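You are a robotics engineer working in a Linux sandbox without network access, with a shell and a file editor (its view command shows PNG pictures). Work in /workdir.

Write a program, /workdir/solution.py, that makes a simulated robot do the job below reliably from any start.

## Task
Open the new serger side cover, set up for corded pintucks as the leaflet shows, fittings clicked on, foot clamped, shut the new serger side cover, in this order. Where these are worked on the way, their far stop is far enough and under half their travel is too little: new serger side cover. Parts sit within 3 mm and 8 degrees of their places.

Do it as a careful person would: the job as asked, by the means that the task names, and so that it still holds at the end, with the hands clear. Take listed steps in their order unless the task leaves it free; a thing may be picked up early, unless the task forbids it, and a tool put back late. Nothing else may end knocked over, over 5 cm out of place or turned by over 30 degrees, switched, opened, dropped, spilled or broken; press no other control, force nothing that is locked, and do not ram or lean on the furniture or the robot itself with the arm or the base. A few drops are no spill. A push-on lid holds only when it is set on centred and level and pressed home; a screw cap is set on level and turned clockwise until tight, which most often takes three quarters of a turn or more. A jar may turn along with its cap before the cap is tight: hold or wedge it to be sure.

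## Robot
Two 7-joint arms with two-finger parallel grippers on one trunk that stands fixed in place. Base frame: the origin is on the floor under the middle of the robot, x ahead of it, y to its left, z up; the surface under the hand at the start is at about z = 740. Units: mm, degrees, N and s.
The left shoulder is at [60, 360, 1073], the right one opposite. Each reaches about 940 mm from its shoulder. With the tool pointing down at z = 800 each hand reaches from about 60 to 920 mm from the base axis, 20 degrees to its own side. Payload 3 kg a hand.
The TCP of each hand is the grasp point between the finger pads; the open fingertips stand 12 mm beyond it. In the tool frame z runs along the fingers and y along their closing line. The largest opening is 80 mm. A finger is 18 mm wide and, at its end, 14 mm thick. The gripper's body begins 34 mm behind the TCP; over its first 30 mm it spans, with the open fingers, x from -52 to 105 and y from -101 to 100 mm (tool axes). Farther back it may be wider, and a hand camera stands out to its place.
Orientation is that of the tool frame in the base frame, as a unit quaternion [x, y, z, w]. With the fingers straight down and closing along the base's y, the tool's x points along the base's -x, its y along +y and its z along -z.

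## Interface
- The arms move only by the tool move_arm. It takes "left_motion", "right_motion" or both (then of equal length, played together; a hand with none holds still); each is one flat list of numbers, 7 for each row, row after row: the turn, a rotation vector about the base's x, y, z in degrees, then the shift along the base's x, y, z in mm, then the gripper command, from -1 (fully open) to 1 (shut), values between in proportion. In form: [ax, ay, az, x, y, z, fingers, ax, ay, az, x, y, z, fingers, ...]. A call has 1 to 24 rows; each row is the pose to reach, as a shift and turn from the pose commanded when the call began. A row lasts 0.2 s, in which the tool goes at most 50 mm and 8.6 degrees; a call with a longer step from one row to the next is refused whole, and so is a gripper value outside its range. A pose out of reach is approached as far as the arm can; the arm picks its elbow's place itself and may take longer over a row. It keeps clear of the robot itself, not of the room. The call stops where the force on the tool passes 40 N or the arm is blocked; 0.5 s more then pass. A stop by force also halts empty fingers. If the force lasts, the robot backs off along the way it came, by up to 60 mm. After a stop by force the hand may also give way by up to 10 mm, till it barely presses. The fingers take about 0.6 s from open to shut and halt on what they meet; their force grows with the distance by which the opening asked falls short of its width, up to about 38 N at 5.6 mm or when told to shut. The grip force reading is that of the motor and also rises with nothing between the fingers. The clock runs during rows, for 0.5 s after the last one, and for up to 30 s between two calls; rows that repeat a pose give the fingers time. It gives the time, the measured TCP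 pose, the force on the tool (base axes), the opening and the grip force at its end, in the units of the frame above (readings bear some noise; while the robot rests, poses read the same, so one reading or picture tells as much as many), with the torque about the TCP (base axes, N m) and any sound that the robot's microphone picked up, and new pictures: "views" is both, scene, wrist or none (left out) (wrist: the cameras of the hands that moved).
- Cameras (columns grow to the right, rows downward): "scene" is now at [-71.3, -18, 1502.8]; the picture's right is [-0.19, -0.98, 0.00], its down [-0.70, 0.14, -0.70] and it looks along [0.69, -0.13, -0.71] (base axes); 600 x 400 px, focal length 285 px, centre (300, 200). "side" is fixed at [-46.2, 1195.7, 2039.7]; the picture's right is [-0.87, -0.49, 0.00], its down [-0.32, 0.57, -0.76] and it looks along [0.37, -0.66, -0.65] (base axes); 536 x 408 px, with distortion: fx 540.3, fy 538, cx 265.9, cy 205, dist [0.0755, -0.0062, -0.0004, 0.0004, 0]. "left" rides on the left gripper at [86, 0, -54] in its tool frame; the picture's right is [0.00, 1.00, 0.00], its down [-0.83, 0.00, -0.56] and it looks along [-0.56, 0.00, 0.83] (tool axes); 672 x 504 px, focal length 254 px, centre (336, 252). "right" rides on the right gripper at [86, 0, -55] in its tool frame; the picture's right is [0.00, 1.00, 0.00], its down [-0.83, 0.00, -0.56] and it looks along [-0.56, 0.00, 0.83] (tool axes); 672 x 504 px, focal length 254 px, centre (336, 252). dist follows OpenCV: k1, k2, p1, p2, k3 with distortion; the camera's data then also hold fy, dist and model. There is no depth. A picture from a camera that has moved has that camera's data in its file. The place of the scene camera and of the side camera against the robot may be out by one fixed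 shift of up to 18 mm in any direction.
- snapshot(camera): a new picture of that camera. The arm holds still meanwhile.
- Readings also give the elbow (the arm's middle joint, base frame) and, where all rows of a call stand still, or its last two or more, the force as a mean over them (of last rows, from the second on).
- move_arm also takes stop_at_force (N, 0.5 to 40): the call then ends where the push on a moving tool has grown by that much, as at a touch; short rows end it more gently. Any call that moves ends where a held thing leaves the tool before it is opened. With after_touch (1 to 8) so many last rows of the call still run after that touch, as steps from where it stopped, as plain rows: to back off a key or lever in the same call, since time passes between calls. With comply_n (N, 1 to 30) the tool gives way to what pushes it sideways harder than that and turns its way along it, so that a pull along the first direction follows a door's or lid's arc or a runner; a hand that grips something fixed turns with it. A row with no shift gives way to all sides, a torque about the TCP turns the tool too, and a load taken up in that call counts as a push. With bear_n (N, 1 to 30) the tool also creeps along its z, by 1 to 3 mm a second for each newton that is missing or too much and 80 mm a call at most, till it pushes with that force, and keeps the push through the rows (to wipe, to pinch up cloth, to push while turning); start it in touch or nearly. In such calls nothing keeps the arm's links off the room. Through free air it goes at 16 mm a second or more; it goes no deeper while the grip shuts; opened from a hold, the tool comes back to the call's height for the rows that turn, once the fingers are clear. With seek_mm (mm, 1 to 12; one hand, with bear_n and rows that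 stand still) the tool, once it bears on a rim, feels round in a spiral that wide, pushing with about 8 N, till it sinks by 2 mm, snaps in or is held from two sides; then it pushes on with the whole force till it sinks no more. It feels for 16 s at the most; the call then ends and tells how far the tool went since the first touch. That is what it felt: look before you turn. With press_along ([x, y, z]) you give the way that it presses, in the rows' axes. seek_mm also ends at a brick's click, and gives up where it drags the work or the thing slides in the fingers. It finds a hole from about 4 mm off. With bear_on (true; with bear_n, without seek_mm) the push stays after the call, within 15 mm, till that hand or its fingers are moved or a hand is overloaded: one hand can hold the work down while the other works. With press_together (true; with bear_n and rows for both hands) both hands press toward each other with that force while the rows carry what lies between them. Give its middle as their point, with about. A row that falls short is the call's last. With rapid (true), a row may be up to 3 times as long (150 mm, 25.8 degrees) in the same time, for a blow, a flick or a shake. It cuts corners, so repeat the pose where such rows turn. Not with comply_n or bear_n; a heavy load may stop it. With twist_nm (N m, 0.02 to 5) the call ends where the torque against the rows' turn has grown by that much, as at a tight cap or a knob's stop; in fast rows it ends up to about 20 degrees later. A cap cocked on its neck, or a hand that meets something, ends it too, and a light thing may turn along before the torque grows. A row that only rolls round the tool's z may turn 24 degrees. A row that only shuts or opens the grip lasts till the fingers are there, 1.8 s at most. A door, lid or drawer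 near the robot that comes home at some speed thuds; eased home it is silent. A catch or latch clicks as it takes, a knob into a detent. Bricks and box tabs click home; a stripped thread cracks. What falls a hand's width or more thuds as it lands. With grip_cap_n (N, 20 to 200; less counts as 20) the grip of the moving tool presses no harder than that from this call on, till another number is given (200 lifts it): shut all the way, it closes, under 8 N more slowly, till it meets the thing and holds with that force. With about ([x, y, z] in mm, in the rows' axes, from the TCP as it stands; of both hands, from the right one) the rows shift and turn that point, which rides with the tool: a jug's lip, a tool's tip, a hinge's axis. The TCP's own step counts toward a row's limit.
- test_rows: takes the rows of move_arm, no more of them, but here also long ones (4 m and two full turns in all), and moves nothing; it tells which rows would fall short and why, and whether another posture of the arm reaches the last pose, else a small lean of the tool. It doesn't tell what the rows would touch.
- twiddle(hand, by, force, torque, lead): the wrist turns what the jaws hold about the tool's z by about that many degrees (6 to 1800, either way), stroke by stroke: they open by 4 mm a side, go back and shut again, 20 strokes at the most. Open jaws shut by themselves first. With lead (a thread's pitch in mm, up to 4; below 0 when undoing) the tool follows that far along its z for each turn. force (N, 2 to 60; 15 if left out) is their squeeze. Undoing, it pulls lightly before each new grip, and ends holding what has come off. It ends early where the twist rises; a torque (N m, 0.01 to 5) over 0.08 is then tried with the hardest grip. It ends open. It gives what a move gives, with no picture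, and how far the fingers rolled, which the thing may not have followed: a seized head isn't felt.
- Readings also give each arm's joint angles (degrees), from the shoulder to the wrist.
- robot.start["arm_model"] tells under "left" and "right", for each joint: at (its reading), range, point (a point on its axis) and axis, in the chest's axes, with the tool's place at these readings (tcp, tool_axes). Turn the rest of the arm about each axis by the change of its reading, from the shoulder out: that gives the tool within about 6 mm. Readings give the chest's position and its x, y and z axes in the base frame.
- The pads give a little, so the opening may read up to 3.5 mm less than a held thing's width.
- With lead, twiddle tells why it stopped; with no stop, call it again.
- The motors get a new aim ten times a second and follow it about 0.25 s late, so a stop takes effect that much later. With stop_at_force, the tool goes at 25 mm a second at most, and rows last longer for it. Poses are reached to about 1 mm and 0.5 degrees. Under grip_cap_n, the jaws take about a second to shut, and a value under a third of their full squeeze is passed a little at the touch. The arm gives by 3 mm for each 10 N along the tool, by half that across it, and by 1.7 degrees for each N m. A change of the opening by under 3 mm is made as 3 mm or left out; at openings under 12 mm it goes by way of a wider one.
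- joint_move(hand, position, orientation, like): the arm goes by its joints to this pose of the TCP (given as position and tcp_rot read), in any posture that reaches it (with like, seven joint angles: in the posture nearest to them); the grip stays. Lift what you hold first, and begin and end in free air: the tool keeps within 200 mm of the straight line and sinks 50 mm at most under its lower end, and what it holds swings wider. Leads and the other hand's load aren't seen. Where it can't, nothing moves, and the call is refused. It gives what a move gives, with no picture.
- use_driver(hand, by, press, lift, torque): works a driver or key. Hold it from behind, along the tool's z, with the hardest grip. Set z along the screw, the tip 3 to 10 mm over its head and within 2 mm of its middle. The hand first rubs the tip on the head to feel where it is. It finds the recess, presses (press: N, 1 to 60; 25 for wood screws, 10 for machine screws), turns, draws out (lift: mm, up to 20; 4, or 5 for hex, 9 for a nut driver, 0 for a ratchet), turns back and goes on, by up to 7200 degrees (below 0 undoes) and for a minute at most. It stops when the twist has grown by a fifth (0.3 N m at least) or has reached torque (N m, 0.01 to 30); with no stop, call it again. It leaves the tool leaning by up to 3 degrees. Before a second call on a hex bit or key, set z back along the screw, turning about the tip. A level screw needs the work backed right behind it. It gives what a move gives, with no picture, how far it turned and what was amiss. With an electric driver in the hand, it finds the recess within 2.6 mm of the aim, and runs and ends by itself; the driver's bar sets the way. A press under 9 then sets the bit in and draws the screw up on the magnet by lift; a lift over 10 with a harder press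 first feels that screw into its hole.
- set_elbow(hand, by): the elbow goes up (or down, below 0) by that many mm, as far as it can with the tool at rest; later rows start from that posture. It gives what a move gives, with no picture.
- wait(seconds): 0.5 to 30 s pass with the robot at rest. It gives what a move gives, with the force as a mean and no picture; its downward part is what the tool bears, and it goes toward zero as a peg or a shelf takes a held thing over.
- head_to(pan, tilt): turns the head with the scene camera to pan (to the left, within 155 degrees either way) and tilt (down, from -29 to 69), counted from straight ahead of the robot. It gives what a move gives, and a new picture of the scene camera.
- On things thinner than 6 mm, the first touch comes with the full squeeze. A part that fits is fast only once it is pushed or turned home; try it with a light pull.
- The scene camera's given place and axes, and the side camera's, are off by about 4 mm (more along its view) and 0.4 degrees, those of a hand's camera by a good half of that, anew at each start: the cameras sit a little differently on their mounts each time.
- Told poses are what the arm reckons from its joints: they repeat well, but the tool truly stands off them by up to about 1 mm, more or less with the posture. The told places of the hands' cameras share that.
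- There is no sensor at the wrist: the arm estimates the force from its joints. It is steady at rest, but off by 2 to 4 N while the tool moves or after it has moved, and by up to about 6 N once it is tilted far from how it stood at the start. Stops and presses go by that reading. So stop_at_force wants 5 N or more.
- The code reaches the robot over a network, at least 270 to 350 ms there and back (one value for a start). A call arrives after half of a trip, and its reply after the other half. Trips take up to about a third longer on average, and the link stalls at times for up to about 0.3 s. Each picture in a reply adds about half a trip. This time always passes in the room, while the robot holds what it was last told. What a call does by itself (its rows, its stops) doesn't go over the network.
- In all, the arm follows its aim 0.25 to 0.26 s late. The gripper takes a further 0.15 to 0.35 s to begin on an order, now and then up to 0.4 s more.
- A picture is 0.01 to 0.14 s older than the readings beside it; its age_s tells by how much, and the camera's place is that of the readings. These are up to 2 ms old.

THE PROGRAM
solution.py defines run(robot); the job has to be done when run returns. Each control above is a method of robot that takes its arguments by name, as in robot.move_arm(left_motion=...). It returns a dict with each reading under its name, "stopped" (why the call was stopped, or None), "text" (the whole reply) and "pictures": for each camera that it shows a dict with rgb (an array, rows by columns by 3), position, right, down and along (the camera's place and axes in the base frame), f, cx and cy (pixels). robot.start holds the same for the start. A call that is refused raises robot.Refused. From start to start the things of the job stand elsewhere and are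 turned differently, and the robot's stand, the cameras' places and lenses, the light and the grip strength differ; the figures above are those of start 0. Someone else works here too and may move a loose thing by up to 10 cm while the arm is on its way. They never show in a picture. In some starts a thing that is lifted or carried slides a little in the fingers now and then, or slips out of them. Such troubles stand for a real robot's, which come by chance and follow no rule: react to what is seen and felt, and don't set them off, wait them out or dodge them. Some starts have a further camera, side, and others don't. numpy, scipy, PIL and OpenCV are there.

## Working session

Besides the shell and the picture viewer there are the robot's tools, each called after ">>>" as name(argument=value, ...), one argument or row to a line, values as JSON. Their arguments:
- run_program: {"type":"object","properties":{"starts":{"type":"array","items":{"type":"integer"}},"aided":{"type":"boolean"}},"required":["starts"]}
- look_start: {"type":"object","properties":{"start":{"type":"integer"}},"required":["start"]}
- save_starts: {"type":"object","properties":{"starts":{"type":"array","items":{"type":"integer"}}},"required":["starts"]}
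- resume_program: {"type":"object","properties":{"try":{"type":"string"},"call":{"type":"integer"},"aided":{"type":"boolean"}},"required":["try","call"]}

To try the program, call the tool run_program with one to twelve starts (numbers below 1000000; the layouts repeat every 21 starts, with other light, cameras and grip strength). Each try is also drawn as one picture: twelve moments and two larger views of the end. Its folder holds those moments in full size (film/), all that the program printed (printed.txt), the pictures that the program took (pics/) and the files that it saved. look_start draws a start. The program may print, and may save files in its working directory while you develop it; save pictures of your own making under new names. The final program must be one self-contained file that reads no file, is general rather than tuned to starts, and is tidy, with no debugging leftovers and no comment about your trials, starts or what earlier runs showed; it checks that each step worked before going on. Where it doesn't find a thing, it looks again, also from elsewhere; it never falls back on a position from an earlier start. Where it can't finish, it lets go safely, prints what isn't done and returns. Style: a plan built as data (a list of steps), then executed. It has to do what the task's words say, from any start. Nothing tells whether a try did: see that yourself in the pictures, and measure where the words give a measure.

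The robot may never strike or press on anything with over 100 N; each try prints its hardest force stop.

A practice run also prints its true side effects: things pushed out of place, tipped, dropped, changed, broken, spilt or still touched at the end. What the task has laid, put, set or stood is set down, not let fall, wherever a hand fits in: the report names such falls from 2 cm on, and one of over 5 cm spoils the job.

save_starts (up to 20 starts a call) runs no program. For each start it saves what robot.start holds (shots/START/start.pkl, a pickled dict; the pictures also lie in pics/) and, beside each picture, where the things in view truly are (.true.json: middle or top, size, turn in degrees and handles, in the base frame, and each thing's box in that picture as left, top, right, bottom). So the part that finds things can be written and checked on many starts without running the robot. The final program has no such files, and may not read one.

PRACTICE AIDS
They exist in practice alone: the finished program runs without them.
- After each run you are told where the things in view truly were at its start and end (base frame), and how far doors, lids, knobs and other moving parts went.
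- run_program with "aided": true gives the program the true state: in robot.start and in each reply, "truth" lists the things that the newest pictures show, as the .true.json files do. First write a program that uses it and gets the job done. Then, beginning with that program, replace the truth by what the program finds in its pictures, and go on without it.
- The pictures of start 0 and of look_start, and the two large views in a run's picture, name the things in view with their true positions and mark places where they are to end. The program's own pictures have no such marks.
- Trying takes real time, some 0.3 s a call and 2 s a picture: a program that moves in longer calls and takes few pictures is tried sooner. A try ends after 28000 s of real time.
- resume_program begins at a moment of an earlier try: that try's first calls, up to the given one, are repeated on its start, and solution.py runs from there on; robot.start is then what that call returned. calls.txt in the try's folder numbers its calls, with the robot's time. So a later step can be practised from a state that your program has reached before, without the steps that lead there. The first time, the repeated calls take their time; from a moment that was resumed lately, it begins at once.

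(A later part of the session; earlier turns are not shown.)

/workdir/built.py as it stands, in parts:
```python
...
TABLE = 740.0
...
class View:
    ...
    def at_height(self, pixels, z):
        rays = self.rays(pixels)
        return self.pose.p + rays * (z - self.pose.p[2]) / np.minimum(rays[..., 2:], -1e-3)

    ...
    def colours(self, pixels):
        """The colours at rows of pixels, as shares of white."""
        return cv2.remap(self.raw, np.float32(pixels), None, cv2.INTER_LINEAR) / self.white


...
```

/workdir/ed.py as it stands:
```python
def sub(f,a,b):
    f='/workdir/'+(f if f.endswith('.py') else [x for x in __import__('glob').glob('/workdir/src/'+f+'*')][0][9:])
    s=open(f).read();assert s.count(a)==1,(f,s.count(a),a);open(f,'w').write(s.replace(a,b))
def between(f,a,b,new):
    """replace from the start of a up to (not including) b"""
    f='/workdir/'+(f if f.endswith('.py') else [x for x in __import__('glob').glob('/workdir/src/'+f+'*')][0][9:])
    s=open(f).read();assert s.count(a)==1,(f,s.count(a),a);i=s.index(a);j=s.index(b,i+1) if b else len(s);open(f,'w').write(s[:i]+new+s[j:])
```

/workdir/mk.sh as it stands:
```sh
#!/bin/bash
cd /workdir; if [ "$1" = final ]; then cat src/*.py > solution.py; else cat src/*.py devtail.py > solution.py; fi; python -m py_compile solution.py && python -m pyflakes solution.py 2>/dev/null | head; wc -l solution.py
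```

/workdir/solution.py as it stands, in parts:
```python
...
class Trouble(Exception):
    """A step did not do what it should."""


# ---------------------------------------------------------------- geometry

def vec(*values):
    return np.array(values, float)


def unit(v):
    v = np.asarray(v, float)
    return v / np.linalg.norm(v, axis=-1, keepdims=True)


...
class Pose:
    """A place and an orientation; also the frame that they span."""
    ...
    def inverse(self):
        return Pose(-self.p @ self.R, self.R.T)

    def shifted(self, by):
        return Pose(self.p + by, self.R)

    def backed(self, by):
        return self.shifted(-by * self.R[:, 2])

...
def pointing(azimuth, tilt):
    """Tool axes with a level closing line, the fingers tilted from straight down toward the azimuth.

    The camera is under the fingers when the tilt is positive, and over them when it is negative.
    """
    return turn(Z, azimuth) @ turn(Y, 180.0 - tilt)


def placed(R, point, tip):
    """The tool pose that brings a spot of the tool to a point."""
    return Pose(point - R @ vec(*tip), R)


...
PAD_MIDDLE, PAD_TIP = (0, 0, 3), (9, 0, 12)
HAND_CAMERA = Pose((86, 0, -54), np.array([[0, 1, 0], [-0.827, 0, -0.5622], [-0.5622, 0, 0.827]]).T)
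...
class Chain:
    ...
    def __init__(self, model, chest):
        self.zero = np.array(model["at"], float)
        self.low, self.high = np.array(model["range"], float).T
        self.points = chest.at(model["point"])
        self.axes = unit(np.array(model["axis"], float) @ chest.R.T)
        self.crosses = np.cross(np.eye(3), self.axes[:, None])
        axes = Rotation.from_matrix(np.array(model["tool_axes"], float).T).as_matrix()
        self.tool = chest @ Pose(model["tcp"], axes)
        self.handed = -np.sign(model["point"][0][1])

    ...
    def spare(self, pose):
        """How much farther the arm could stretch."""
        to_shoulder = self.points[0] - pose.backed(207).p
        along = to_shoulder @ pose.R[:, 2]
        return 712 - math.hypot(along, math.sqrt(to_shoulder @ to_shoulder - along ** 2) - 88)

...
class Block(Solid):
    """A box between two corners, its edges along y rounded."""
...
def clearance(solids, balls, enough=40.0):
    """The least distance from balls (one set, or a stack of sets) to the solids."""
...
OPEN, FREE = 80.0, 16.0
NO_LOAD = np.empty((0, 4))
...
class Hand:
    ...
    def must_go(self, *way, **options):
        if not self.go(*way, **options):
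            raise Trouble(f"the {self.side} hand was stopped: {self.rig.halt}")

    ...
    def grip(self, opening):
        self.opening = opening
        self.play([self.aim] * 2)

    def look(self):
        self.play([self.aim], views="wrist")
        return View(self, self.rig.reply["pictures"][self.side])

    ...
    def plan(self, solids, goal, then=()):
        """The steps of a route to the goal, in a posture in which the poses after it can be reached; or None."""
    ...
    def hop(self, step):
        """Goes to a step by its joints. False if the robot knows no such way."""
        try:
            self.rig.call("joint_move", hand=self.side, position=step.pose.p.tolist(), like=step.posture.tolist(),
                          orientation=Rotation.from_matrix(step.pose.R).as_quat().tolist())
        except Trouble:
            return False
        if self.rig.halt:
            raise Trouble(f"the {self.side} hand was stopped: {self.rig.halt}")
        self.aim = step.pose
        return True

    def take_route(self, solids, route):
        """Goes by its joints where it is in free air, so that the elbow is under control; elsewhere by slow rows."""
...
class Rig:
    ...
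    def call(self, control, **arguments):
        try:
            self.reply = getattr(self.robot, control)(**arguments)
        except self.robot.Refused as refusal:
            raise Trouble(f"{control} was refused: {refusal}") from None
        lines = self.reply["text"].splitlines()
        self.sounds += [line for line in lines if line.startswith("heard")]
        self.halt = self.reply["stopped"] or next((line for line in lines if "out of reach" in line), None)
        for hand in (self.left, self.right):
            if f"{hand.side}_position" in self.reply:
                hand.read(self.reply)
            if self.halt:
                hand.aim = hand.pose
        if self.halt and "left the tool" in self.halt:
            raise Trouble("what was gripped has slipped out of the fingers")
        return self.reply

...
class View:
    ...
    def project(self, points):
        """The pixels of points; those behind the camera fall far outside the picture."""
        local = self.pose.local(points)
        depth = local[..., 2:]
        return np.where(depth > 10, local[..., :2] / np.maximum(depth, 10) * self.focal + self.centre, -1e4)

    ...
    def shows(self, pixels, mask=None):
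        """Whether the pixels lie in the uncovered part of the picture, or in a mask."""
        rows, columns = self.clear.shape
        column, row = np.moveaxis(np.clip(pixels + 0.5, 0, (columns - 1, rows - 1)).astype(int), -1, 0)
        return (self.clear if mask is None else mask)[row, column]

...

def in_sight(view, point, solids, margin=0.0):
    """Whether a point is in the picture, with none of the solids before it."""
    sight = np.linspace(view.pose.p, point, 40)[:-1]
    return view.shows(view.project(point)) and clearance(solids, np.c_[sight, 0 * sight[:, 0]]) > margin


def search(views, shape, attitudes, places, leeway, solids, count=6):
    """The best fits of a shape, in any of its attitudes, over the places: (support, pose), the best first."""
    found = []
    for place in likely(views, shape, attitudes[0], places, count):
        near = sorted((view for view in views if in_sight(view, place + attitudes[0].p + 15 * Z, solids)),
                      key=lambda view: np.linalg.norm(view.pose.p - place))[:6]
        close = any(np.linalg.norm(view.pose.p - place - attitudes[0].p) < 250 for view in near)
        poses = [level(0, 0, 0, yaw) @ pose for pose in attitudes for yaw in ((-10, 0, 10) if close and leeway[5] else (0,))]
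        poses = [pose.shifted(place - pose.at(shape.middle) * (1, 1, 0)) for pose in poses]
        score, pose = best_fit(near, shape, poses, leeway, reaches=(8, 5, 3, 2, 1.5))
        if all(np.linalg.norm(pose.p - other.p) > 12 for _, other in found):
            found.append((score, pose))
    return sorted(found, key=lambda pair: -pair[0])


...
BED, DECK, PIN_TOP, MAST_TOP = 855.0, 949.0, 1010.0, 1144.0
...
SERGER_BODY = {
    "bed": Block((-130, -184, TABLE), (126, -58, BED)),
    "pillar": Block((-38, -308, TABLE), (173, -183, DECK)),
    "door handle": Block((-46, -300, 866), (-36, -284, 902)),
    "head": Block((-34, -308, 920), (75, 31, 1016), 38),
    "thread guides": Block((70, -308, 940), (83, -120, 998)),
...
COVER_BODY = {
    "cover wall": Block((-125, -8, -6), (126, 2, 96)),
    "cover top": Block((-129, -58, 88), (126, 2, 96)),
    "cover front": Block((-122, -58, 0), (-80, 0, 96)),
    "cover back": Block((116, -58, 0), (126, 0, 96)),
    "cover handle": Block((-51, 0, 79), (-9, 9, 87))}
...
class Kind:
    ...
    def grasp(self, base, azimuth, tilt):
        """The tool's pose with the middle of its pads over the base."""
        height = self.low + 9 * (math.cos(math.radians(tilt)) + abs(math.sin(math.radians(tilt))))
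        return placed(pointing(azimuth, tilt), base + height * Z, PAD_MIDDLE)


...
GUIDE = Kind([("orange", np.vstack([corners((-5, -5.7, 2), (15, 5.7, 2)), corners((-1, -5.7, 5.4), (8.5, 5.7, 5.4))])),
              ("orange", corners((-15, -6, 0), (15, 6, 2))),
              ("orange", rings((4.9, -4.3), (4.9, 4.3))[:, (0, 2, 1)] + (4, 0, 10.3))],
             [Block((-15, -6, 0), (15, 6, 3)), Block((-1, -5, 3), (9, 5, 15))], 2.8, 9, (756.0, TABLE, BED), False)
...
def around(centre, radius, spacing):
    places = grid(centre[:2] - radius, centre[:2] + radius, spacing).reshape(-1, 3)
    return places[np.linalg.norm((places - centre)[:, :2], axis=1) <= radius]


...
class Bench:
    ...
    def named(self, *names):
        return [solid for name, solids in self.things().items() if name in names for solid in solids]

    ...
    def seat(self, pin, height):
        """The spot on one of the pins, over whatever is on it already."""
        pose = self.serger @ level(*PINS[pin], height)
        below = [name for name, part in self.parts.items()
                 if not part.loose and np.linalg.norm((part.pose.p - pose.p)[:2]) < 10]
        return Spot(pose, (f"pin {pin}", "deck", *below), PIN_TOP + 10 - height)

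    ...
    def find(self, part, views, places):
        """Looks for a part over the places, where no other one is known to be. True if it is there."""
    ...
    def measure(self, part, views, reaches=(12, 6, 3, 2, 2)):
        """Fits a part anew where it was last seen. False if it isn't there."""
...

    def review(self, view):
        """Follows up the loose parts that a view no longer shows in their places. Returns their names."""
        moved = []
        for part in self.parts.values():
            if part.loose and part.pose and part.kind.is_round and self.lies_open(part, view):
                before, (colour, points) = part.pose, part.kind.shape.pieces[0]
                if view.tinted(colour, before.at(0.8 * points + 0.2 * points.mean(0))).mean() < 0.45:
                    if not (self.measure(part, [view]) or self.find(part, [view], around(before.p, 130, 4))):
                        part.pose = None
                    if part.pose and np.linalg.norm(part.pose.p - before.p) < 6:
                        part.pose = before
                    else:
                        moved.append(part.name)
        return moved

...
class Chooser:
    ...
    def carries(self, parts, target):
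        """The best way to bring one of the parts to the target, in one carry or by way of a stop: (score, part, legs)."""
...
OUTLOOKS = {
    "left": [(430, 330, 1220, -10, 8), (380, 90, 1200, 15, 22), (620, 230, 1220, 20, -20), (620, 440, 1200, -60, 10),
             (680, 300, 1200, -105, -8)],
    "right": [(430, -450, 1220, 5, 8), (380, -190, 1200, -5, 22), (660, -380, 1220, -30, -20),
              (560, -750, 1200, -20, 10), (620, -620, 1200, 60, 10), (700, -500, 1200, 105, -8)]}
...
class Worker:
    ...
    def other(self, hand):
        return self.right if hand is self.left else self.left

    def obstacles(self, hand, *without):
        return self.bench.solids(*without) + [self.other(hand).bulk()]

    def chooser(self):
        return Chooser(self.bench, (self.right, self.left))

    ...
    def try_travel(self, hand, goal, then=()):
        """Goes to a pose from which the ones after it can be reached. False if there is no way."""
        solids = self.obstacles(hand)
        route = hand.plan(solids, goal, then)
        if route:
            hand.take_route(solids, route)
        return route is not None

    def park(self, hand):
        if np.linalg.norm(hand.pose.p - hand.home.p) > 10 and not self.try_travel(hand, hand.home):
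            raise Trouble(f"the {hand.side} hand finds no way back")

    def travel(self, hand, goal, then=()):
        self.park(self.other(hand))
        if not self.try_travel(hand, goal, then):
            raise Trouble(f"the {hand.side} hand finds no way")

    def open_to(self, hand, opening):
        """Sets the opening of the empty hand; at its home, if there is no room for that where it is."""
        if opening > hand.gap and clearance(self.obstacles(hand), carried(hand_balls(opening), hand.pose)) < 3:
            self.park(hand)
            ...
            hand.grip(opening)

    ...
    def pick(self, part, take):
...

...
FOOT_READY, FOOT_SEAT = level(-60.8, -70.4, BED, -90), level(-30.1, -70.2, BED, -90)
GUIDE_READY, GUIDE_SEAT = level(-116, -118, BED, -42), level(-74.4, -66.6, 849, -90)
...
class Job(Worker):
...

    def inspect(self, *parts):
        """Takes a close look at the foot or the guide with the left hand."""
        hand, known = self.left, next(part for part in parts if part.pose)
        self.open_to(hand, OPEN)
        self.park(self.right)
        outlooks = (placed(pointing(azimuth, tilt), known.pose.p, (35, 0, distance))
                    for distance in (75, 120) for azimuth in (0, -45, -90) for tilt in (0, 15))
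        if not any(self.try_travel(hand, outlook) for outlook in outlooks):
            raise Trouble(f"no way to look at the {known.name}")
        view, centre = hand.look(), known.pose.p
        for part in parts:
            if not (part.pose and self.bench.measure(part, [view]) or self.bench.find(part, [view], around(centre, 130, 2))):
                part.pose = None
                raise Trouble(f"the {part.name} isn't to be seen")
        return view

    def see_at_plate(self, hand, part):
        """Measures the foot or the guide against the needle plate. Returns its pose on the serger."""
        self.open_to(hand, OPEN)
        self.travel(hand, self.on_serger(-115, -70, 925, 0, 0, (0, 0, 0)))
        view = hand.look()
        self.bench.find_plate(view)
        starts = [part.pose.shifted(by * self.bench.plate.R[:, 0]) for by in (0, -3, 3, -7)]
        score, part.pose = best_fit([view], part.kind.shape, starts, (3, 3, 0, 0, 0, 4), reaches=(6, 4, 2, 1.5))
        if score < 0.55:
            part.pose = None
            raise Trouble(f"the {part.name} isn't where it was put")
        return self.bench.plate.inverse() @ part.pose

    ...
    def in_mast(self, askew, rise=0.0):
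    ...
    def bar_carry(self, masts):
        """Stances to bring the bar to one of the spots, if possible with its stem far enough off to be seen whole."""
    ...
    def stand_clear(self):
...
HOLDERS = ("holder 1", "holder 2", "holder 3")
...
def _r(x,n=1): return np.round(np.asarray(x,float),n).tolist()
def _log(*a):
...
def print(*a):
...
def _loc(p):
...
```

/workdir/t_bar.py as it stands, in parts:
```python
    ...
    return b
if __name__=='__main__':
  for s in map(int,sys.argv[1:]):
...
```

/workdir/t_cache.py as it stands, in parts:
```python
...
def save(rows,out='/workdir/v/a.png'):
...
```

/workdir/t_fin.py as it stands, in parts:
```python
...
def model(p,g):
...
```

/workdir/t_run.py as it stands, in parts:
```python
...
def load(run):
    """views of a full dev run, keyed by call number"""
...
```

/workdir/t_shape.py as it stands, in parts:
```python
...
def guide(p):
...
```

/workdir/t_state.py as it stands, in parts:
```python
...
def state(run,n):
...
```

```bash
cd /workdir && cat > e_tmp.py <<'E'
from ed import *
sub('a_math','''    """A step did not do what it should."""
''','''    """A step did not do what it should."""


class Refusal(Trouble):
    """The robot hasn't begun on an order."""
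''')
sub('d_hand','''        except Trouble:
            return False
        if self.rig.halt:''','''        except Refusal:
            return False
        if self.rig.halt:''')
sub('d_hand','raise Trouble(f"{control} was refused: {refusal}") from None','raise Refusal(f"{control} was refused: {refusal}") from None')
sub('b_body','''        self.points = chest.at(model["point"])''','''        self.high[3] = min(self.high[3], self.FOLD)
        self.points = chest.at(model["point"])''')
sub('b_body','''    SEEDS =''','''    FOLD = 171.0
    SEEDS =''')
between('f_fit','def in_sight(','def search(','''def unhidden(eye, point, solids, margin=0.0):
    sight = np.linspace(eye, point, 40)[:-1]
    return clearance(solids, np.c_[sight, 0 * sight[:, 0]]) > margin


def in_sight(view, point, solids, margin=0.0):
    """Whether a point is in the picture, with none of the solids before it."""
    return view.shows(view.project(point)) and unhidden(view.pose.p, point, solids, margin)


''')
sub('j_work','''    def review(self, view):''','''    def look_at(self, point, count=1):
        """Close views of a point, from directions well apart."""
        views, machine = [], self.bench.named(*SERGER_BODY, *COVER_BODY)
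        for hand in sorted((self.left, self.right), key=lambda hand: np.linalg.norm(hand.home.p - point)):
            for distance, tilt, roll in itertools.product((75, 130), (0, 30, -30), (-45, 0, 45, -90, 90, -135, 135)):
                pose = placed(pointing(hand.middle + roll * hand.chain.handed, tilt), point, (35, 0, distance))
                eye = pose.at(HAND_CAMERA.p)
                if (len(views) < count and all(unit(eye - point) @ unit(view.pose.p - point) < 0.85 for view in views) and
                        hand.chain.spare(pose) > 0 and unhidden(eye, point + 15 * Z, machine)):
                    self.open_to(hand, OPEN)
                    self.park(self.other(hand))
                    if self.try_travel(hand, pose):
                        views.append(hand.look())
        return views

    def review(self, view):''')
between('k_job','    def inspect(','    def see_at_plate(','''    def inspect(self, *parts):
        """Takes a close look at the foot or the guide."""
        centre = next(part for part in parts if part.pose).pose.p
        views = self.look_at(centre)
        for part in parts:
            if not (part.pose and self.bench.measure(part, views) or self.bench.find(part, views, around(centre, 130, 2))):
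                part.pose = None
                raise Trouble(f"the {part.name} isn't to be seen")

''')
E
python e_tmp.py && cat > exp/drop.py <<'E'

# ---- experiment: let parts go on their way, to see how they land
import random as _rnd, json as _js
def _truth(j):
    return [(t['name'],t['centre'],t.get('size'),t.get('yaw'),t.get('foot_top_z')) for t in j.rig.reply.get('truth') or []]
def drop_all(job):
    rng=_rnd.Random(int(job.bench.serger.p[0]*100));out=[]
    def fall(part,hand,goal,then):
        solids=job.obstacles(hand);route=hand.plan(solids,goal,then)
        k=rng.randrange(0,int(len(route)*0.9))
        if k>1: hand.take_route(solids,route[:k])
        at=hand.pose.p;hand.grip(70);hand.load,job.hold=NO_LOAD,None
        job.try_travel(hand,hand.aim.shifted(40*Z));out.append((part.name,_r(at,0)));_log('DROPPED',part.name,_loc(at))
    def small(name,grasp,opening,place):
        part=job.parts[name];job.inspect(*[p for p in (job.parts['guide'],part) if p.pose or p is part])
        hand,pose=job.left,part.pose@grasp
        job.open_to(hand,opening);job.travel(hand,pose.shifted(45*Z),[pose]);job.take(hand,part,pose);hand.must_go(pose.shifted(45*Z),step=10)
        goal=job.bench.serger@place@job.hold.pose.inverse();fall(part,hand,goal.backed(25).shifted(5*Z),[goal])
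    def rnd(names,pin,h):
        parts=[job.parts[n] for n in names if job.parts[n].pose]
        _,part,legs=job.chooser().carries(parts,job.bench.seat(pin,h))
        if not legs: raise Trouble('none')
        take,leave=legs[0];job.pick(part,take);fall(part,take.hand,leave.pose.shifted(leave.loaded[-1]),[])
    def bar():
        take,leave=job.bar_carry([job.in_mast(a,55) for a in sorted(range(-180,180,20),key=abs)])
        job.pick(job.parts['bar'],take);fall(job.parts['bar'],take.hand,leave.pose.shifted(55*Z),[])
    todo=[(small,'foot',placed(pointing(90,30),vec(0,-8,-2),PAD_TIP),34,FOOT_READY),(small,'guide',GUIDE.grasp(3.5*X,0,30),22,GUIDE_READY),
          (rnd,['yellow cone'],1,DECK),(rnd,['orange cone'],0,DECK),(rnd,['blue cone'],2,DECK),(rnd,['reel'],3,DECK),(rnd,['cap'],3,DECK),(rnd,HOLDERS,1,DECK),(rnd,HOLDERS,0,DECK),(rnd,HOLDERS,2,DECK),(bar,)]
    for f,*a in todo:
        try: f(*a)
        except Trouble as t:
            _log('skip',a[:1],t)
            if job.hold: job.hold.hand.grip(70);job.hold.hand.load=NO_LOAD;job.hold=None
    seen={}
    for hand in (job.left,job.right):
        job.open_to(hand,OPEN);job.park(job.other(hand))
        for *place,az,tilt in OUTLOOKS[hand.side]:
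            if job.try_travel(hand,Pose(place,pointing(az,tilt))):
                hand.look();seen.update({(t[0],tuple(t[1])):t for t in _truth(job)})
    _log('CLOSE')
    for t in seen.values():
        if t[0] in('cone holder','serger cone','cord reel','reel cap','corded tuck foot','pintuck guide','thread bar') and t[1][2]>700:
            _log('TRUTH',t,_loc(vec(*t[1])))
            job.bench.clutter=job.bench.clutter[:1]+[Block((200,-1000,700),(1100,600,815))]
            try: job.look_at(vec(*t[1]),2)
            except Trouble as e: _log('skip',e)
    job.stand_clear()
PLAN=[PLAN[0],('drops',drop_all)]
TRIES=1
E
cat src/*.py devtail.py exp/drop.py > solution.py; python -m pyflakes solution.py | head
```

```text
python3.13: No module named pyflakes
```

>>> run_program(
  starts=[2,12,7,13],
  aided=true,
)

```text
start 2: the program ran to its end; ended at 609 s after 303 calls; force stops 0; side effects: none; picture: runs/042_start2/film.png
truly, at the start (base frame, mm): new serger side cover middle [529.0, 81.0, 809.0], turned to -0.0 degrees (shut 0.0, open 55.0); corded tuck foot middle [741.0, 295.0, 764.0], turned -105.0 degrees; cone holder middle [636.0, -295.0, 762.0], turned -71.0 degrees; serger cone middle [708.0, -381.0, 796.0], turned -90.0 degrees; cone holder middle [631.0, -380.0, 762.0], turned -81.0 degrees; serger cone middle [715.0, -494.0, 796.0], turned -101.0 degrees; cone holder middle [558.0, -476.0, 762.0], turned -114.0 degrees; serger cone middle [822.0, -224.0, 796.0], turned -102.0 degrees; cord reel middle [535.0, -242.0, 758.0], turned -83.0 degrees; pintuck guide middle [732.0, 244.0, 763.0], turned -105.0 degrees; reel cap middle [440.0, -235.0, 746.0], turned -88.0 degrees; thread bar middle [927.0, -356.0, 840.0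], turned -154.0 degrees; new serger presser foot lever middle [541.0, 148.0, 912.0], turned to 0.0 degrees (shut 0.0, open 50.0); new serger speed slider middle [576.0, 0.0, 959.0], slid to 0.0 (shut 0.0, open 20.0); new serger presser bar middle [600.0, 57.0, 898.0], slid to 0.0 (shut 0.0, open 7.0); new serger hem selector middle [621.0, -132.0, 964.0], slid to -0.0 (shut 0.0, open 14.0)
truly, at the end (base frame, mm): new serger side cover middle [529.0, 81.0, 809.0], turned to -0.0 degrees (shut 0.0, open 55.0); corded tuck foot middle [729.0, 405.0, 744.0], turned -12.0 degrees; cone holder middle [634.0, -289.0, 762.0], turned -70.0 degrees; serger cone middle [708.0, -383.0, 796.0], turned -89.0 degrees; cone holder middle [647.0, -379.0, 762.0], turned -74.0 degrees; serger cone middle [635.0, -417.0, 762.0], turned -114.0 degrees; cone holder middle [930.0, -609.0, 762.0], turned -89.0 degrees; serger cone middle [841.0, -223.0, 796.0], turned -102.0 degrees; cord reel middle [646.0, -339.0, 760.0], turned 69.0 degrees; pintuck guide middle [732.0, 244.0, 763.0], turned -105.0 degrees; reel cap middle [443.0, -241.0, 746.0], turned -88.0 degrees; thread bar middle [1331.0, -229.0, 759.0], turned -10.0 degrees; new serger presser foot lever middle [541.0, 148.0, 912.0], turned to 0.0 degrees (shut 0.0, open 50.0)
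truly, parts that move: new serger side cover turns from 0 (shut) to 55 (open) degrees: -0 at the start, -0 to -0 on the way, -0 at the end; new serger presser foot lever turns from 0 (shut) to 50 (open) degrees: 0 at the start, 0 to 0 on the way, 0 at the end; new serger speed slider slides from 0 (shut) to 20 (open) mm: 0 at the start, 0 to 0 on the way, 0 at the end; new serger presser bar slides from 0 (shut) to 7 (open) mm: 0 at the start, 0 to 0 on the way, 0 at the end; new serger hem selector slides from 0 (shut) to 14 (open) mm: -0 at the start, -0 to -0 on the way, -0 at the end; new serger stitch length dial turns from 0 (shut) to 180 (open) degrees: 90 at the start, 89.9 to 90 on the way, 89.9 at the end; new serger needle bar slides from 0 (shut) to 14 (open) mm: -0 at the start, -0 to -0 on the way, -0 at the end; new serger threading door turns from 0 (shut) to 85 (open) degrees: -0 at the start, -0 to -0 on the way, -0 at the end
calls 303 cpu 63

start 12: the program ran to its end; ended at 619 s after 307 calls; force stops 2, the hardest at 45 N; side effects: tuck foot on the floor; picture: runs/042_start12/film.png
truly, at the start (base frame, mm): new serger side cover middle [429.0, -19.0, 809.0], turned to -0.0 degrees (shut 0.0, open 55.0); corded tuck foot middle [525.0, 162.0, 764.0], turned -118.0 degrees; cone holder middle [461.0, -368.0, 762.0], turned -116.0 degrees; serger cone middle [716.0, -449.0, 796.0], turned -79.0 degrees; cone holder middle [621.0, -494.0, 762.0], turned -116.0 degrees; serger cone middle [653.0, -603.0, 796.0], turned -91.0 degrees; cone holder middle [531.0, -463.0, 762.0], turned -82.0 degrees; serger cone middle [617.0, -362.0, 796.0], turned -103.0 degrees; cord reel middle [466.0, -256.0, 758.0], turned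 -67.0 degrees; pintuck guide middle [505.0, 115.0, 763.0], turned -118.0 degrees; reel cap middle [447.0, -441.0, 746.0], turned -67.0 degrees; thread bar middle [800.0, -325.0, 840.0], turned -159.0 degrees; new serger stitch length dial middle [572.0, -283.0, 962.0], turned to 90.0 degrees (shut 0.0, open 180.0); new serger speed slider middle [476.0, -100.0, 959.0], slid to 0.0 (shut 0.0, open 20.0); new serger hem selector middle [521.0, -232.0, 964.0], slid to -0.0 (shut 0.0, open 14.0); new serger presser foot lever middle [441.0, 48.0, 912.0], turned to 0.0 degrees (shut 0.0, open 50.0)
truly, at the end (base frame, mm): new serger side cover middle [429.0, -19.0, 809.0], turned to -0.0 degrees (shut 0.0, open 55.0); corded tuck foot middle [383.0, 228.0, 4.0], turned -104.0 degrees; cone holder middle [461.0, -368.0, 762.0], turned -116.0 degrees; serger cone middle [647.0, -431.0, 762.0], turned -48.0 degrees; cone holder middle [621.0, -494.0, 762.0], turned -116.0 degrees; serger cone middle [694.0, -498.0, 796.0], turned -70.0 degrees; cone holder middle [532.0, -463.0, 762.0], turned -82.0 degrees; serger cone middle [638.0, -301.0, 762.0], turned 77.0 degrees; cord reel middle [676.0, -269.0, 967.0], turned -160.0 degrees; pintuck guide middle [120.0, -418.0, 7.0], turned 148.0 degrees; reel cap middle [567.0, -291.0, 746.0], turned -100.0 degrees; thread bar middle [857.0, -247.0, 840.0], turned -137.0 degrees; new serger stitch length dial middle [572.0, -283.0, 962.0], turned to 90.0 degrees (shut 0.0, open 180.0); new serger hem selector middle [521.0, -232.0, 964.0], slid to -0.0 (shut 0.0, open 14.0)
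truly, parts that move: new serger side cover turns from 0 (shut) to 55 (open) degrees: -0 at the start, -0 to -0 on the way, -0 at the end; new serger stitch length dial turns from 0 (shut) to 180 (open) degrees: 90 at the start, 90 to 90 on the way, 90 at the end; new serger speed slider slides from 0 (shut) to 20 (open) mm: 0 at the start, 0 to 0 on the way, 0 at the end; new serger hem selector slides from 0 (shut) to 14 (open) mm: -0 at the start, -0 to -0 on the way, -0 at the end; new serger presser foot lever turns from 0 (shut) to 50 (open) degrees: 0 at the start, 0 to 0 on the way, 0 at the end; new serger presser bar slides from 0 (shut) to 7 (open) mm: 0 at the start, 0 to 0 on the way, 0 at the end; new serger needle bar slides from 0 (shut) to 14 (open) mm: -0 at the start, -0 to -0 on the way, -0 at the end; new serger threading door turns from 0 (shut) to 85 (open) degrees: -0 at the start, -0 to -0 on the way, -0 at the end
calls 307 cpu 53

start 7: the program ran to its end; ended at 611 s after 297 calls; force stops 0; side effects: none; picture: runs/042_start7/film.png
truly, at the start (base frame, mm): new serger side cover middle [479.0, 31.0, 809.0], turned to -0.0 degrees (shut 0.0, open 55.0); corded tuck foot middle [566.0, 386.0, 764.0], turned -89.0 degrees; cone holder middle [676.0, -360.0, 762.0], turned -59.0 degrees; serger cone middle [790.0, -412.0, 796.0], turned -62.0 degrees; cone holder middle [591.0, -374.0, 762.0], turned -62.0 degrees; serger cone middle [670.0, -514.0, 796.0], turned -119.0 degrees; cone holder middle [582.0, -512.0, 762.0], turned -110.0 degrees; serger cone middle [563.0, -252.0, 796.0], turned -120.0 degrees; cord reel middle [482.0, -341.0, 758.0], turned -79.0 degrees; pintuck guide middle [571.0,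 335.0, 763.0], turned -89.0 degrees; reel cap middle [401.0, -334.0, 746.0], turned -79.0 degrees; thread bar middle [854.0, -284.0, 840.0], turned 176.0 degrees; new serger stitch length dial middle [622.0, -233.0, 962.0], turned to 90.0 degrees (shut 0.0, open 180.0); new serger hem selector middle [571.0, -182.0, 964.0], slid to -0.0 (shut 0.0, open 14.0); new serger speed slider middle [526.0, -50.0, 959.0], slid to 0.0 (shut 0.0, open 20.0); new serger presser foot lever middle [491.0, 98.0, 912.0], turned to 0.0 degrees (shut 0.0, open 50.0)
truly, at the end (base frame, mm): new serger side cover middle [479.0, 31.0, 809.0], turned to -0.0 degrees (shut 0.0, open 55.0); corded tuck foot middle [472.0, 345.0, 744.0], turned -152.0 degrees; cone holder middle [653.0, -332.0, 762.0], turned -40.0 degrees; serger cone middle [693.0, -445.0, 763.0], turned -85.0 degrees; cone holder middle [591.0, -374.0, 762.0], turned -62.0 degrees; serger cone middle [750.0, -165.0, 1005.0], turned -122.0 degrees; cone holder middle [672.0, -357.0, 758.0], turned 137.0 degrees; serger cone middle [815.0, -149.0, 763.0], turned -176.0 degrees; cord reel middle [671.0, -287.0, 761.0], turned 51.0 degrees; pintuck guide middle [403.0, -128.0, 750.0], turned 177.0 degrees; reel cap middle [458.0, -290.0, 746.0], turned -109.0 degrees; thread bar middle [840.0, -309.0, 840.0], turned 152.0 degrees; new serger stitch length dial middle [622.0, -233.0, 962.0], turned to 90.0 degrees (shut 0.0, open 180.0); new serger hem selector middle [571.0, -182.0, 964.0], slid to -0.0 (shut 0.0, open 14.0)
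truly, parts that move: new serger side cover turns from 0 (shut) to 55 (open) degrees: -0 at the start, -0 to -0 on the way, -0 at the end; new serger stitch length dial turns from 0 (shut) to 180 (open) degrees: 90 at the start, 90 to 90 on the way, 90 at the end; new serger hem selector slides from 0 (shut) to 14 (open) mm: -0 at the start, -0 to -0 on the way, -0 at the end; new serger speed slider slides from 0 (shut) to 20 (open) mm: 0 at the start, 0 to 0 on the way, 0 at the end; new serger presser foot lever turns from 0 (shut) to 50 (open) degrees: 0 at the start, 0 to 0 on the way, 0 at the end; new serger threading door turns from 0 (shut) to 85 (open) degrees: -0 at the start, -0 to -0 on the way, -0 at the end; new serger needle bar slides from 0 (shut) to 14 (open) mm: -0 at the start, -0 to -0 on the way, -0 at the end; new serger presser bar slides from 0 (shut) to 7 (open) mm: 0 at the start, 0 to 0 on the way, 0 at the end
calls 297 cpu 53

start 13: the program ran to its end; ended at 675 s after 330 calls; force stops 0; side effects: tuck cone blue was dropped, not set down; tuck cone orange was dropped, not set down; tuck cone yellow was dropped, not set down; tuck mast was dropped, not set down; picture: runs/042_start13/film.png
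truly, at the start (base frame, mm): new serger side cover middle [579.0, 131.0, 809.0], turned to -0.0 degrees (shut 0.0, open 55.0); corded tuck foot middle [728.0, 442.0, 764.0], turned -117.0 degrees; cone holder middle [664.0, -247.0, 762.0], turned -81.0 degrees; serger cone middle [773.0, -318.0, 796.0], turned -92.0 degrees; cone holder middle [758.0, -230.0, 762.0], turned -108.0 degrees; serger cone middle [783.0, -460.0, 796.0], turned -92.0 degrees; cone holder middle [643.0, -440.0, 762.0], turned -65.0 degrees; serger cone middle [662.0, -155.0, 796.0], turned -109.0 degrees; cord reel middle [583.0, -250.0, 758.0], turned -100.0 degrees; pintuck guide middle [708.0, 395.0, 763.0], turned -117.0 degrees; reel cap middle [696.0, -326.0, 746.0], turned -85.0 degrees; thread bar middle [949.0, -327.0, 840.0], turned -159.0 degrees; new serger hem selector middle [671.0, -82.0, 964.0], slid to -0.0 (shut 0.0, open 14.0); new serger stitch length dial middle [722.0, -133.0, 962.0], turned to 90.0 degrees (shut 0.0, open 180.0); new serger presser foot lever middle [591.0, 198.0, 912.0], turned to 0.0 degrees (shut 0.0, open 50.0); new serger speed slider middle [626.0, 50.0, 959.0], slid to 0.0 (shut 0.0, open 20.0)
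truly, at the end (base frame, mm): new serger side cover middle [579.0, 131.0, 809.0], turned to -0.0 degrees (shut 0.0, open 55.0); corded tuck foot middle [658.0, 476.0, 749.0], turned -33.0 degrees; cone holder middle [664.0, -247.0, 762.0], turned -81.0 degrees; serger cone middle [851.0, 20.0, 971.0], turned -58.0 degrees; cone holder middle [757.0, -231.0, 762.0], turned -107.0 degrees; serger cone middle [785.0, -461.0, 796.0], turned -91.0 degrees; cone holder middle [1044.0, -505.0, 759.0], turned -135.0 degrees; serger cone middle [644.0, -145.0, 796.0], turned -110.0 degrees; cord reel middle [590.0, -234.0, 758.0], turned -92.0 degrees; pintuck guide middle [863.0, 212.0, 747.0], turned -94.0 degrees; reel cap middle [822.0, -133.0, 746.0], turned -26.0 degrees; thread bar middle [891.0, -709.0, 788.0], turned 112.0 degrees
truly, parts that move: new serger side cover turns from 0 (shut) to 55 (open) degrees: -0 at the start, -0 to -0 on the way, -0 at the end; new serger hem selector slides from 0 (shut) to 14 (open) mm: -0 at the start, -0 to -0 on the way, -0 at the end; new serger stitch length dial turns from 0 (shut) to 180 (open) degrees: 90 at the start, 90 to 90 on the way, 90 at the end; new serger presser foot lever turns from 0 (shut) to 50 (open) degrees: 0 at the start, 0 to 0 on the way, 0 at the end; new serger speed slider slides from 0 (shut) to 20 (open) mm: 0 at the start, 0 to 0 on the way, 0 at the end; new serger needle bar slides from 0 (shut) to 14 (open) mm: -0 at the start, -0 to -0 on the way, -0 at the end; new serger presser bar slides from 0 (shut) to 7 (open) mm: 0 at the start, 0 to 0 on the way, 0 at the end; new serger differential feed lever turns from -15 (shut) to 38 (open) degrees: -0 at the start, -0 to -0 on the way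, -0 at the end
calls 330 cpu 57
```

```bash
cd /workdir && ./mk.sh >/dev/null 2>&1; for s in 2 12 7 13; do echo "== $s"; grep "DROPPED\|skip\|TRUTH" runs/042_start$s/log.txt | cut -c1-170 | sed 's/^\[\([0-9]*\) t[0-9]*\]/\1/'; done
```

```text
== 2
46 DROPPED foot [75.8, 2.4, 1081.8]
52 skip ['guide'] the left hand finds no way
72 DROPPED yellow cone [-126.9, -496.6, 1362.2]
78 skip [['orange cone']] no longer in its place: holder 1
90 DROPPED blue cone [139.0, -418.2, 1001.9]
103 DROPPED reel [19.6, -338.7, 1081.8]
115 DROPPED cap [-239.7, -289.0, 997.8]
121 skip [('holder 1', 'holder 2', 'holder 3')] the holder 1 isn't where it was
132 DROPPED holder 2 [58.7, -313.5, 1244.4]
144 DROPPED holder 3 [-79.8, -407.6, 1060.4]
159 DROPPED bar [145.2, -535.5, 1206.4]
193 TRUTH ('corded tuck foot', [729.0, 405.0, 744.0], [19.0, 42.0, 8.0], -12.0, [739.0, 749.0]) [248.6, 212.3, 744.0]
201 TRUTH ('cone holder', [634.0, -289.0, 762.0], [50.0, 50.0, 44.0], -70.0, [740.0, 784.0]) [-78.0, -407.4, 762.0]
213 TRUTH ('serger cone', [708.0, -383.0, 796.0], [55.0, 55.0, 112.0], -89.0, [740.0, 852.0]) [-40.6, -521.1, 796.0]
222 TRUTH ('cone holder', [647.0, -379.0, 762.0], [50.0, 50.0, 44.0], -74.0, [740.0, 784.0]) [-96.5, -496.4, 762.0]
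234 TRUTH ('serger cone', [635.0, -417.0, 762.0], [55.0, 55.0, 112.0], -114.0, [723.0, 801.0]) [-120.8, -528.1, 762.0]
246 TRUTH ('cone holder', [930.0, -609.0, 762.0], [50.0, 50.0, 44.0], -89.0, [740.0, 784.0]) [90.8, -809.3, 762.0]
258 TRUTH ('serger cone', [841.0, -223.0, 796.0], [55.0, 55.0, 112.0], -102.0, [740.0, 852.0]) [139.1, -416.2, 796.0]
265 TRUTH ('cord reel', [646.0, -339.0, 760.0], [42.0, 42.0, 36.0], 69.0, [731.0, 790.0]) [-83.8, -458.5, 760.0]
276 TRUTH ('pintuck guide', [732.0, 244.0, 763.0], [30.0, 12.0, 15.0], -105.0, [756.0, 771.0]) [196.4, 59.9, 763.0]
291 TRUTH ('reel cap', [443.0, -241.0, 746.0], [34.0, 34.0, 12.0], -88.0, [740.0, 752.0]) [-241.1, -297.0, 746.0]
301 TRUTH ('thread bar', [1331.0, -229.0, 759.0], [260.0, 27.0, 176.0], -10.0, [706.0, 812.0]) [597.5, -589.4, 759.0]
== 12
47 DROPPED foot [-39.6, -10.3, 1085.1]
67 DROPPED guide [-11.2, -12.1, 1088.7]
79 DROPPED yellow cone [28.7, -570.4, 1191.7]
90 DROPPED orange cone [119.9, -418.0, 1152.4]
103 DROPPED blue cone [97.7, -374.5, 1130.3]
122 DROPPED reel [42.9, -312.8, 1158.3]
142 DROPPED cap [-54.9, -393.5, 994.2]
153 DROPPED holder 1 [-106.7, -475.8, 1078.9]
162 skip [('holder 1', 'holder 2', 'holder 3')] something is in the way to the holder 2
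170 skip [('holder 1', 'holder 2', 'holder 3')] something is in the way to the holder 2
178 skip [] the bar isn't where it was
211 TRUTH ('cone holder', [461.0, -368.0, 762.0], [50.0, 50.0, 44.0], -116.0, [740.0, 784.0]) [-139.4, -362.3, 762.0]
222 TRUTH ('serger cone', [647.0, -431.0, 762.0], [55.0, 55.0, 112.0], -48.0, [717.0, 806.0]) [13.6, -485.4, 762.0]
236 TRUTH ('cone holder', [621.0, -494.0, 762.0], [50.0, 50.0, 44.0], -116.0, [740.0, 784.0]) [-32.5, -535.6, 762.0]
249 TRUTH ('serger cone', [690.0, -506.0, 796.0], [55.0, 55.0, 112.0], -88.0, [740.0, 852.0]) [28.1, -570.6, 796.0]
257 TRUTH ('cone holder', [532.0, -463.0, 762.0], [50.0, 50.0, 44.0], -82.0, [740.0, 784.0]) [-105.4, -475.9, 762.0]
268 TRUTH ('serger cone', [638.0, -301.0, 762.0], [55.0, 55.0, 112.0], 77.0, [723.0, 801.0]) [49.8, -360.3, 762.0]
278 skip the right hand was stopped: stopped (right hand): the force on the tool passed its limit at 45 N (the readings are from after the stop); the commanded pos
278 TRUTH ('cord reel', [676.0, -269.0, 967.0], [42.0, 42.0, 36.0], -160.0, [949.0, 985.0]) [96.5, -343.3, 967.0]
285 TRUTH ('reel cap', [567.0, -291.0, 746.0], [34.0, 34.0, 12.0], -100.0, [740.0, 752.0]) [-13.4, -326.4, 746.0]
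296 TRUTH ('thread bar', [784.0, -310.0, 840.0], [260.0, 27.0, 176.0], -105.0, [750.0, 929.0]) [183.8, -419.0, 840.0]
== 7
45 DROPPED foot [147.7, 282.4, 818.2]
60 DROPPED guide [-129.8, -80.0, 1100.7]
72 DROPPED yellow cone [146.4, -304.4, 1196.7]
82 DROPPED orange cone [91.7, -546.1, 993.2]
97 DROPPED blue cone [51.1, -323.0, 1280.6]
108 DROPPED reel [-43.8, -364.3, 1050.3]
120 DROPPED cap [-180.8, -317.3, 1144.1]
133 DROPPED holder 1 [32.7, -507.0, 1161.2]
138 skip [('holder 1', 'holder 2', 'holder 3')] the holder 2 isn't where it was
148 DROPPED holder 3 [-83.2, -442.3, 981.2]
154 skip [] the bar has moved
187 TRUTH ('corded tuck foot', [472.0, 345.0, 744.0], [19.0, 42.0, 8.0], -152.0, [739.0, 749.0]) [51.2, 273.9, 744.0]
196 TRUTH ('cone holder', [660.0, -346.0, 762.0], [50.0, 50.0, 44.0], -34.0, [740.0, 784.0]) [-8.8, -439.7, 762.0]
209 TRUTH ('serger cone', [788.0, -411.0, 796.0], [55.0, 55.0, 112.0], -62.0, [740.0, 852.0]) [89.2, -544.6, 796.0]
218 TRUTH ('cone holder', [591.0, -374.0, 762.0], [50.0, 50.0, 44.0], -62.0, [740.0, 784.0]) [-83.2, -442.3, 762.0]
229 TRUTH ('serger cone', [750.0, -165.0, 1005.0], [55.0, 55.0, 112.0], -122.0, [949.0, 1061.0]) [137.8, -300.4, 1005.0]
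240 TRUTH ('cone holder', [691.0, -365.0, 758.0], [50.0, 50.0, 44.0], 152.0, [718.0, 798.0]) [13.8, -468.1, 758.0]
252 TRUTH ('serger cone', [815.0, -149.0, 763.0], [55.0, 55.0, 112.0], -176.0, [719.0, 806.0]) [204.3, -307.7, 763.0]
252 TRUTH ('cord reel', [671.0, -287.0, 761.0], [42.0, 42.0, 36.0], 51.0, [737.0, 785.0]) [21.8, -388.0, 761.0]
261 TRUTH ('pintuck guide', [403.0, -128.0, 750.0], [30.0, 12.0, 15.0], 177.0, [733.0, 766.0]) [-175.6, -146.8, 750.0]
275 TRUTH ('reel cap', [458.0, -290.0, 746.0], [34.0, 34.0, 12.0], -109.0, [740.0, 753.0]) [-179.4, -317.9, 746.0]
284 TRUTH ('thread bar', [840.0, -309.0, 840.0], [260.0, 27.0, 176.0], 152.0, [750.0, 929.0]) [173.0, -466.5, 840.0]
== 13
44 DROPPED foot [194.0, 222.3, 975.7]
57 DROPPED guide [45.7, -11.1, 1053.4]
70 DROPPED yellow cone [-61.5, -649.0, 995.3]
84 DROPPED orange cone [60.4, -237.3, 1376.1]
102 DROPPED blue cone [-84.4, -307.3, 1213.6]
113 DROPPED reel [-151.2, -382.2, 1007.3]
126 DROPPED cap [7.2, -416.2, 1017.8]
140 skip [('holder 1', 'holder 2', 'holder 3')] something is in the way to the holder 3
156 skip [('holder 1', 'holder 2', 'holder 3')] something is in the way to the holder 3
172 DROPPED holder 1 [-103.4, -514.6, 1060.0]
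189 DROPPED bar [113.3, -452.0, 1268.8]
222 TRUTH ('corded tuck foot', [658.0, 476.0, 749.0], [19.0, 42.0, 8.0], -33.0, [740.0, 759.0]) [143.5, 272.9, 749.0]
231 TRUTH ('cone holder', [664.0, -247.0, 762.0], [50.0, 50.0, 44.0], -81.0, [740.0, 784.0]) [-99.6, -408.0, 762.0]
244 TRUTH ('serger cone', [851.0, 20.0, 971.0], [55.0, 55.0, 112.0], -58.0, [931.0, 1011.0]) [167.9, -221.6, 971.0]
255 TRUTH ('cone holder', [757.0, -231.0, 762.0], [50.0, 50.0, 44.0], -107.0, [740.0, 784.0]) [-6.8, -425.0, 762.0]
270 TRUTH ('serger cone', [785.0, -461.0, 796.0], [55.0, 55.0, 112.0], -91.0, [740.0, 852.0]) [-59.6, -650.6, 796.0]
278 TRUTH ('cone holder', [1044.0, -505.0, 759.0], [50.0, 50.0, 44.0], -135.0, [719.0, 799.0]) [168.5, -781.0, 759.0]
278 TRUTH ('serger cone', [644.0, -145.0, 796.0], [55.0, 55.0, 112.0], -110.0, [740.0, 852.0]) [-83.3, -305.4, 796.0]
285 TRUTH ('cord reel', [590.0, -234.0, 758.0], [42.0, 42.0, 36.0], -92.0, [740.0, 776.0]) [-164.6, -370.3, 758.0]
296 TRUTH ('pintuck guide', [863.0, 212.0, 747.0], [30.0, 12.0, 15.0], -94.0, [740.0, 755.0]) [245.2, -45.5, 747.0]
309 TRUTH ('reel cap', [822.0, -133.0, 746.0], [34.0, 34.0, 12.0], -26.0, [740.0, 752.0]) [88.0, -355.3, 746.0]
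316 TRUTH ('thread bar', [891.0, -709.0, 788.0], [260.0, 27.0, 176.0], 112.0, [740.0, 837.0]) [-45.4, -919.9, 788.0]
```

```bash
cd /workdir && export OMP_NUM_THREADS=1 && cat > t_drop.py <<'E'
from t_state import *
import re
def cases(s):
    """(name, truth centre, foot/top, close views), far views"""
    rig,V,F,_=load(f'042_start{s}');out=[];far=[];stage=0
    for l in open(f'runs/042_start{s}/log.txt'):
        m=re.match(r'\[(\d+) ',l)
        if not m: continue
        n=int(m.group(1))
        if 'DROPPED' in l or (stage==0 and 'skip' in l): far=[]
        if 'CLOSE' in l: stage=1
        if 'TRUTH' in l:
            t=eval(l[l.index('('):l.rindex(')')+1]);out.append((t[0],vec(*t[1]),t[4],[]))
        if '  look ' in l: (out[-1][3] if stage else far).append(V[n])
    return rig,F,out,far,V
def crop(v,p,half,size=200):
    c=v.project(p);s=size/2/half
    return cv2.warpAffine(np.uint8(np.clip(v.raw/v.white*220,0,255)),np.array([[s,0,-(c[0]-half)*s],[0,s,-(c[1]-half)*s]]),(size,size),flags=cv2.INTER_CUBIC)
def sheet(ims,cols,f='v/a.png'):
    ims=ims+[0*ims[0]]*(-len(ims)%cols)
    Image.fromarray(np.vstack([np.hstack(ims[i:i+cols]) for i in range(0,len(ims),cols)])).save(f)
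if __name__=='__main__':
    ims=[]
    for s in (2,12,7,13):
        rig,F,out,far,V=cases(s)
        for name,c,ft,vs in out:
            odd=ft[0] not in(740,750,756) or name in('corded tuck foot','pintuck guide') or name=='reel cap' and s!=2 or name=='thread bar' and c[2]<800
            if odd and not (name=='pintuck guide' and s==2):
                near=sorted((v for v in far if v.shows(v.project(c))),key=lambda v:np.linalg.norm(v.pose.p-c))[:1]
                for v in (vs[:1]+near)[:1+(name[:4] in('cord','pint','thre') and name!='cord reel')]:
                    r={'serger cone':85,'thread bar':230}.get(name,45)
                    im=crop(v,c,min(r*254/np.linalg.norm(v.pose.p-c),250),180);cv2.putText(im,f'{s} {v.name} {name[-6:]}',(2,12),0,0.4,(255,0,0));ims.append(im)
    sheet(ims,7);print(len(ims))
E
python t_drop.py
```

```text
27
```

View /workdir/v/a.png

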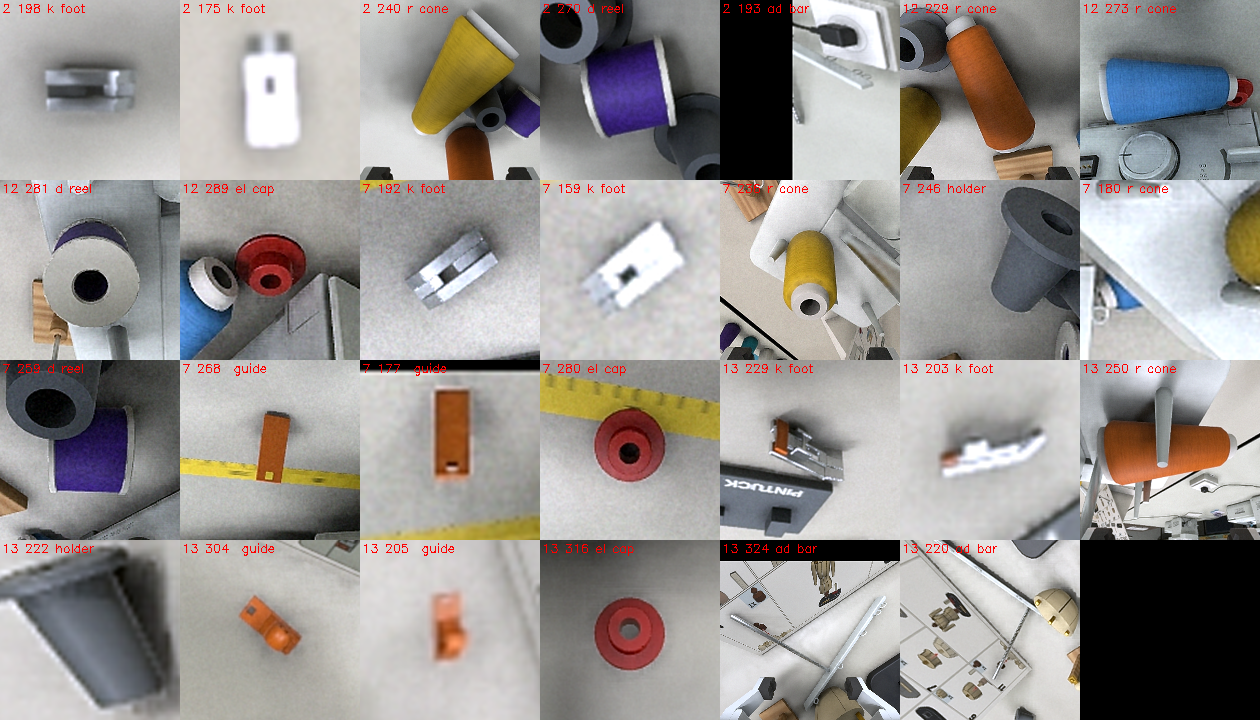

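```bash
cd /workdir
export OMP_NUM_THREADS=1 && cat > t_tmp.py <<'E'
from t_drop import *
def fresh(now,old):
    pix=np.stack(np.meshgrid(np.arange(672),np.arange(504)),-1).astype(float)
    was=old.colours(old.project(now.at_height(pix,TABLE)))
    a,b=[cv2.GaussianBlur(np.float32(np.log(x+0.08)),(0,0),0.8) for x in (now.raw/now.white,was)]
    d=a-b;d=d-cv2.medianBlur(np.uint8(np.clip(d*100+128,0,255)),61)/100+1.28
    b=a-d;k=np.ones((3,3))
    out=np.maximum(a-cv2.dilate(np.float32(b),k),cv2.erode(np.float32(b),k)-a).max(-1)
    return out*now.clear
ims=[]
for s,ks in ((2,(2,7)),(7,(0,5)),(13,(3,8))):
    rig,F,out,far,V=cases(s);old=[V[n] for n in V.ns[:11]]
    for k in ks:
        v=far[k];o=min(old,key=lambda o:np.linalg.norm(o.pose.p-v.pose.p))
        f=fresh(v,o);im=np.uint8(np.clip(v.raw/v.white*200,0,255));im[f>0.08]=(255,0,255);ims.append(im[:450])
sheet(ims,2)
E
python t_tmp.py
```

```text
(no output)
```

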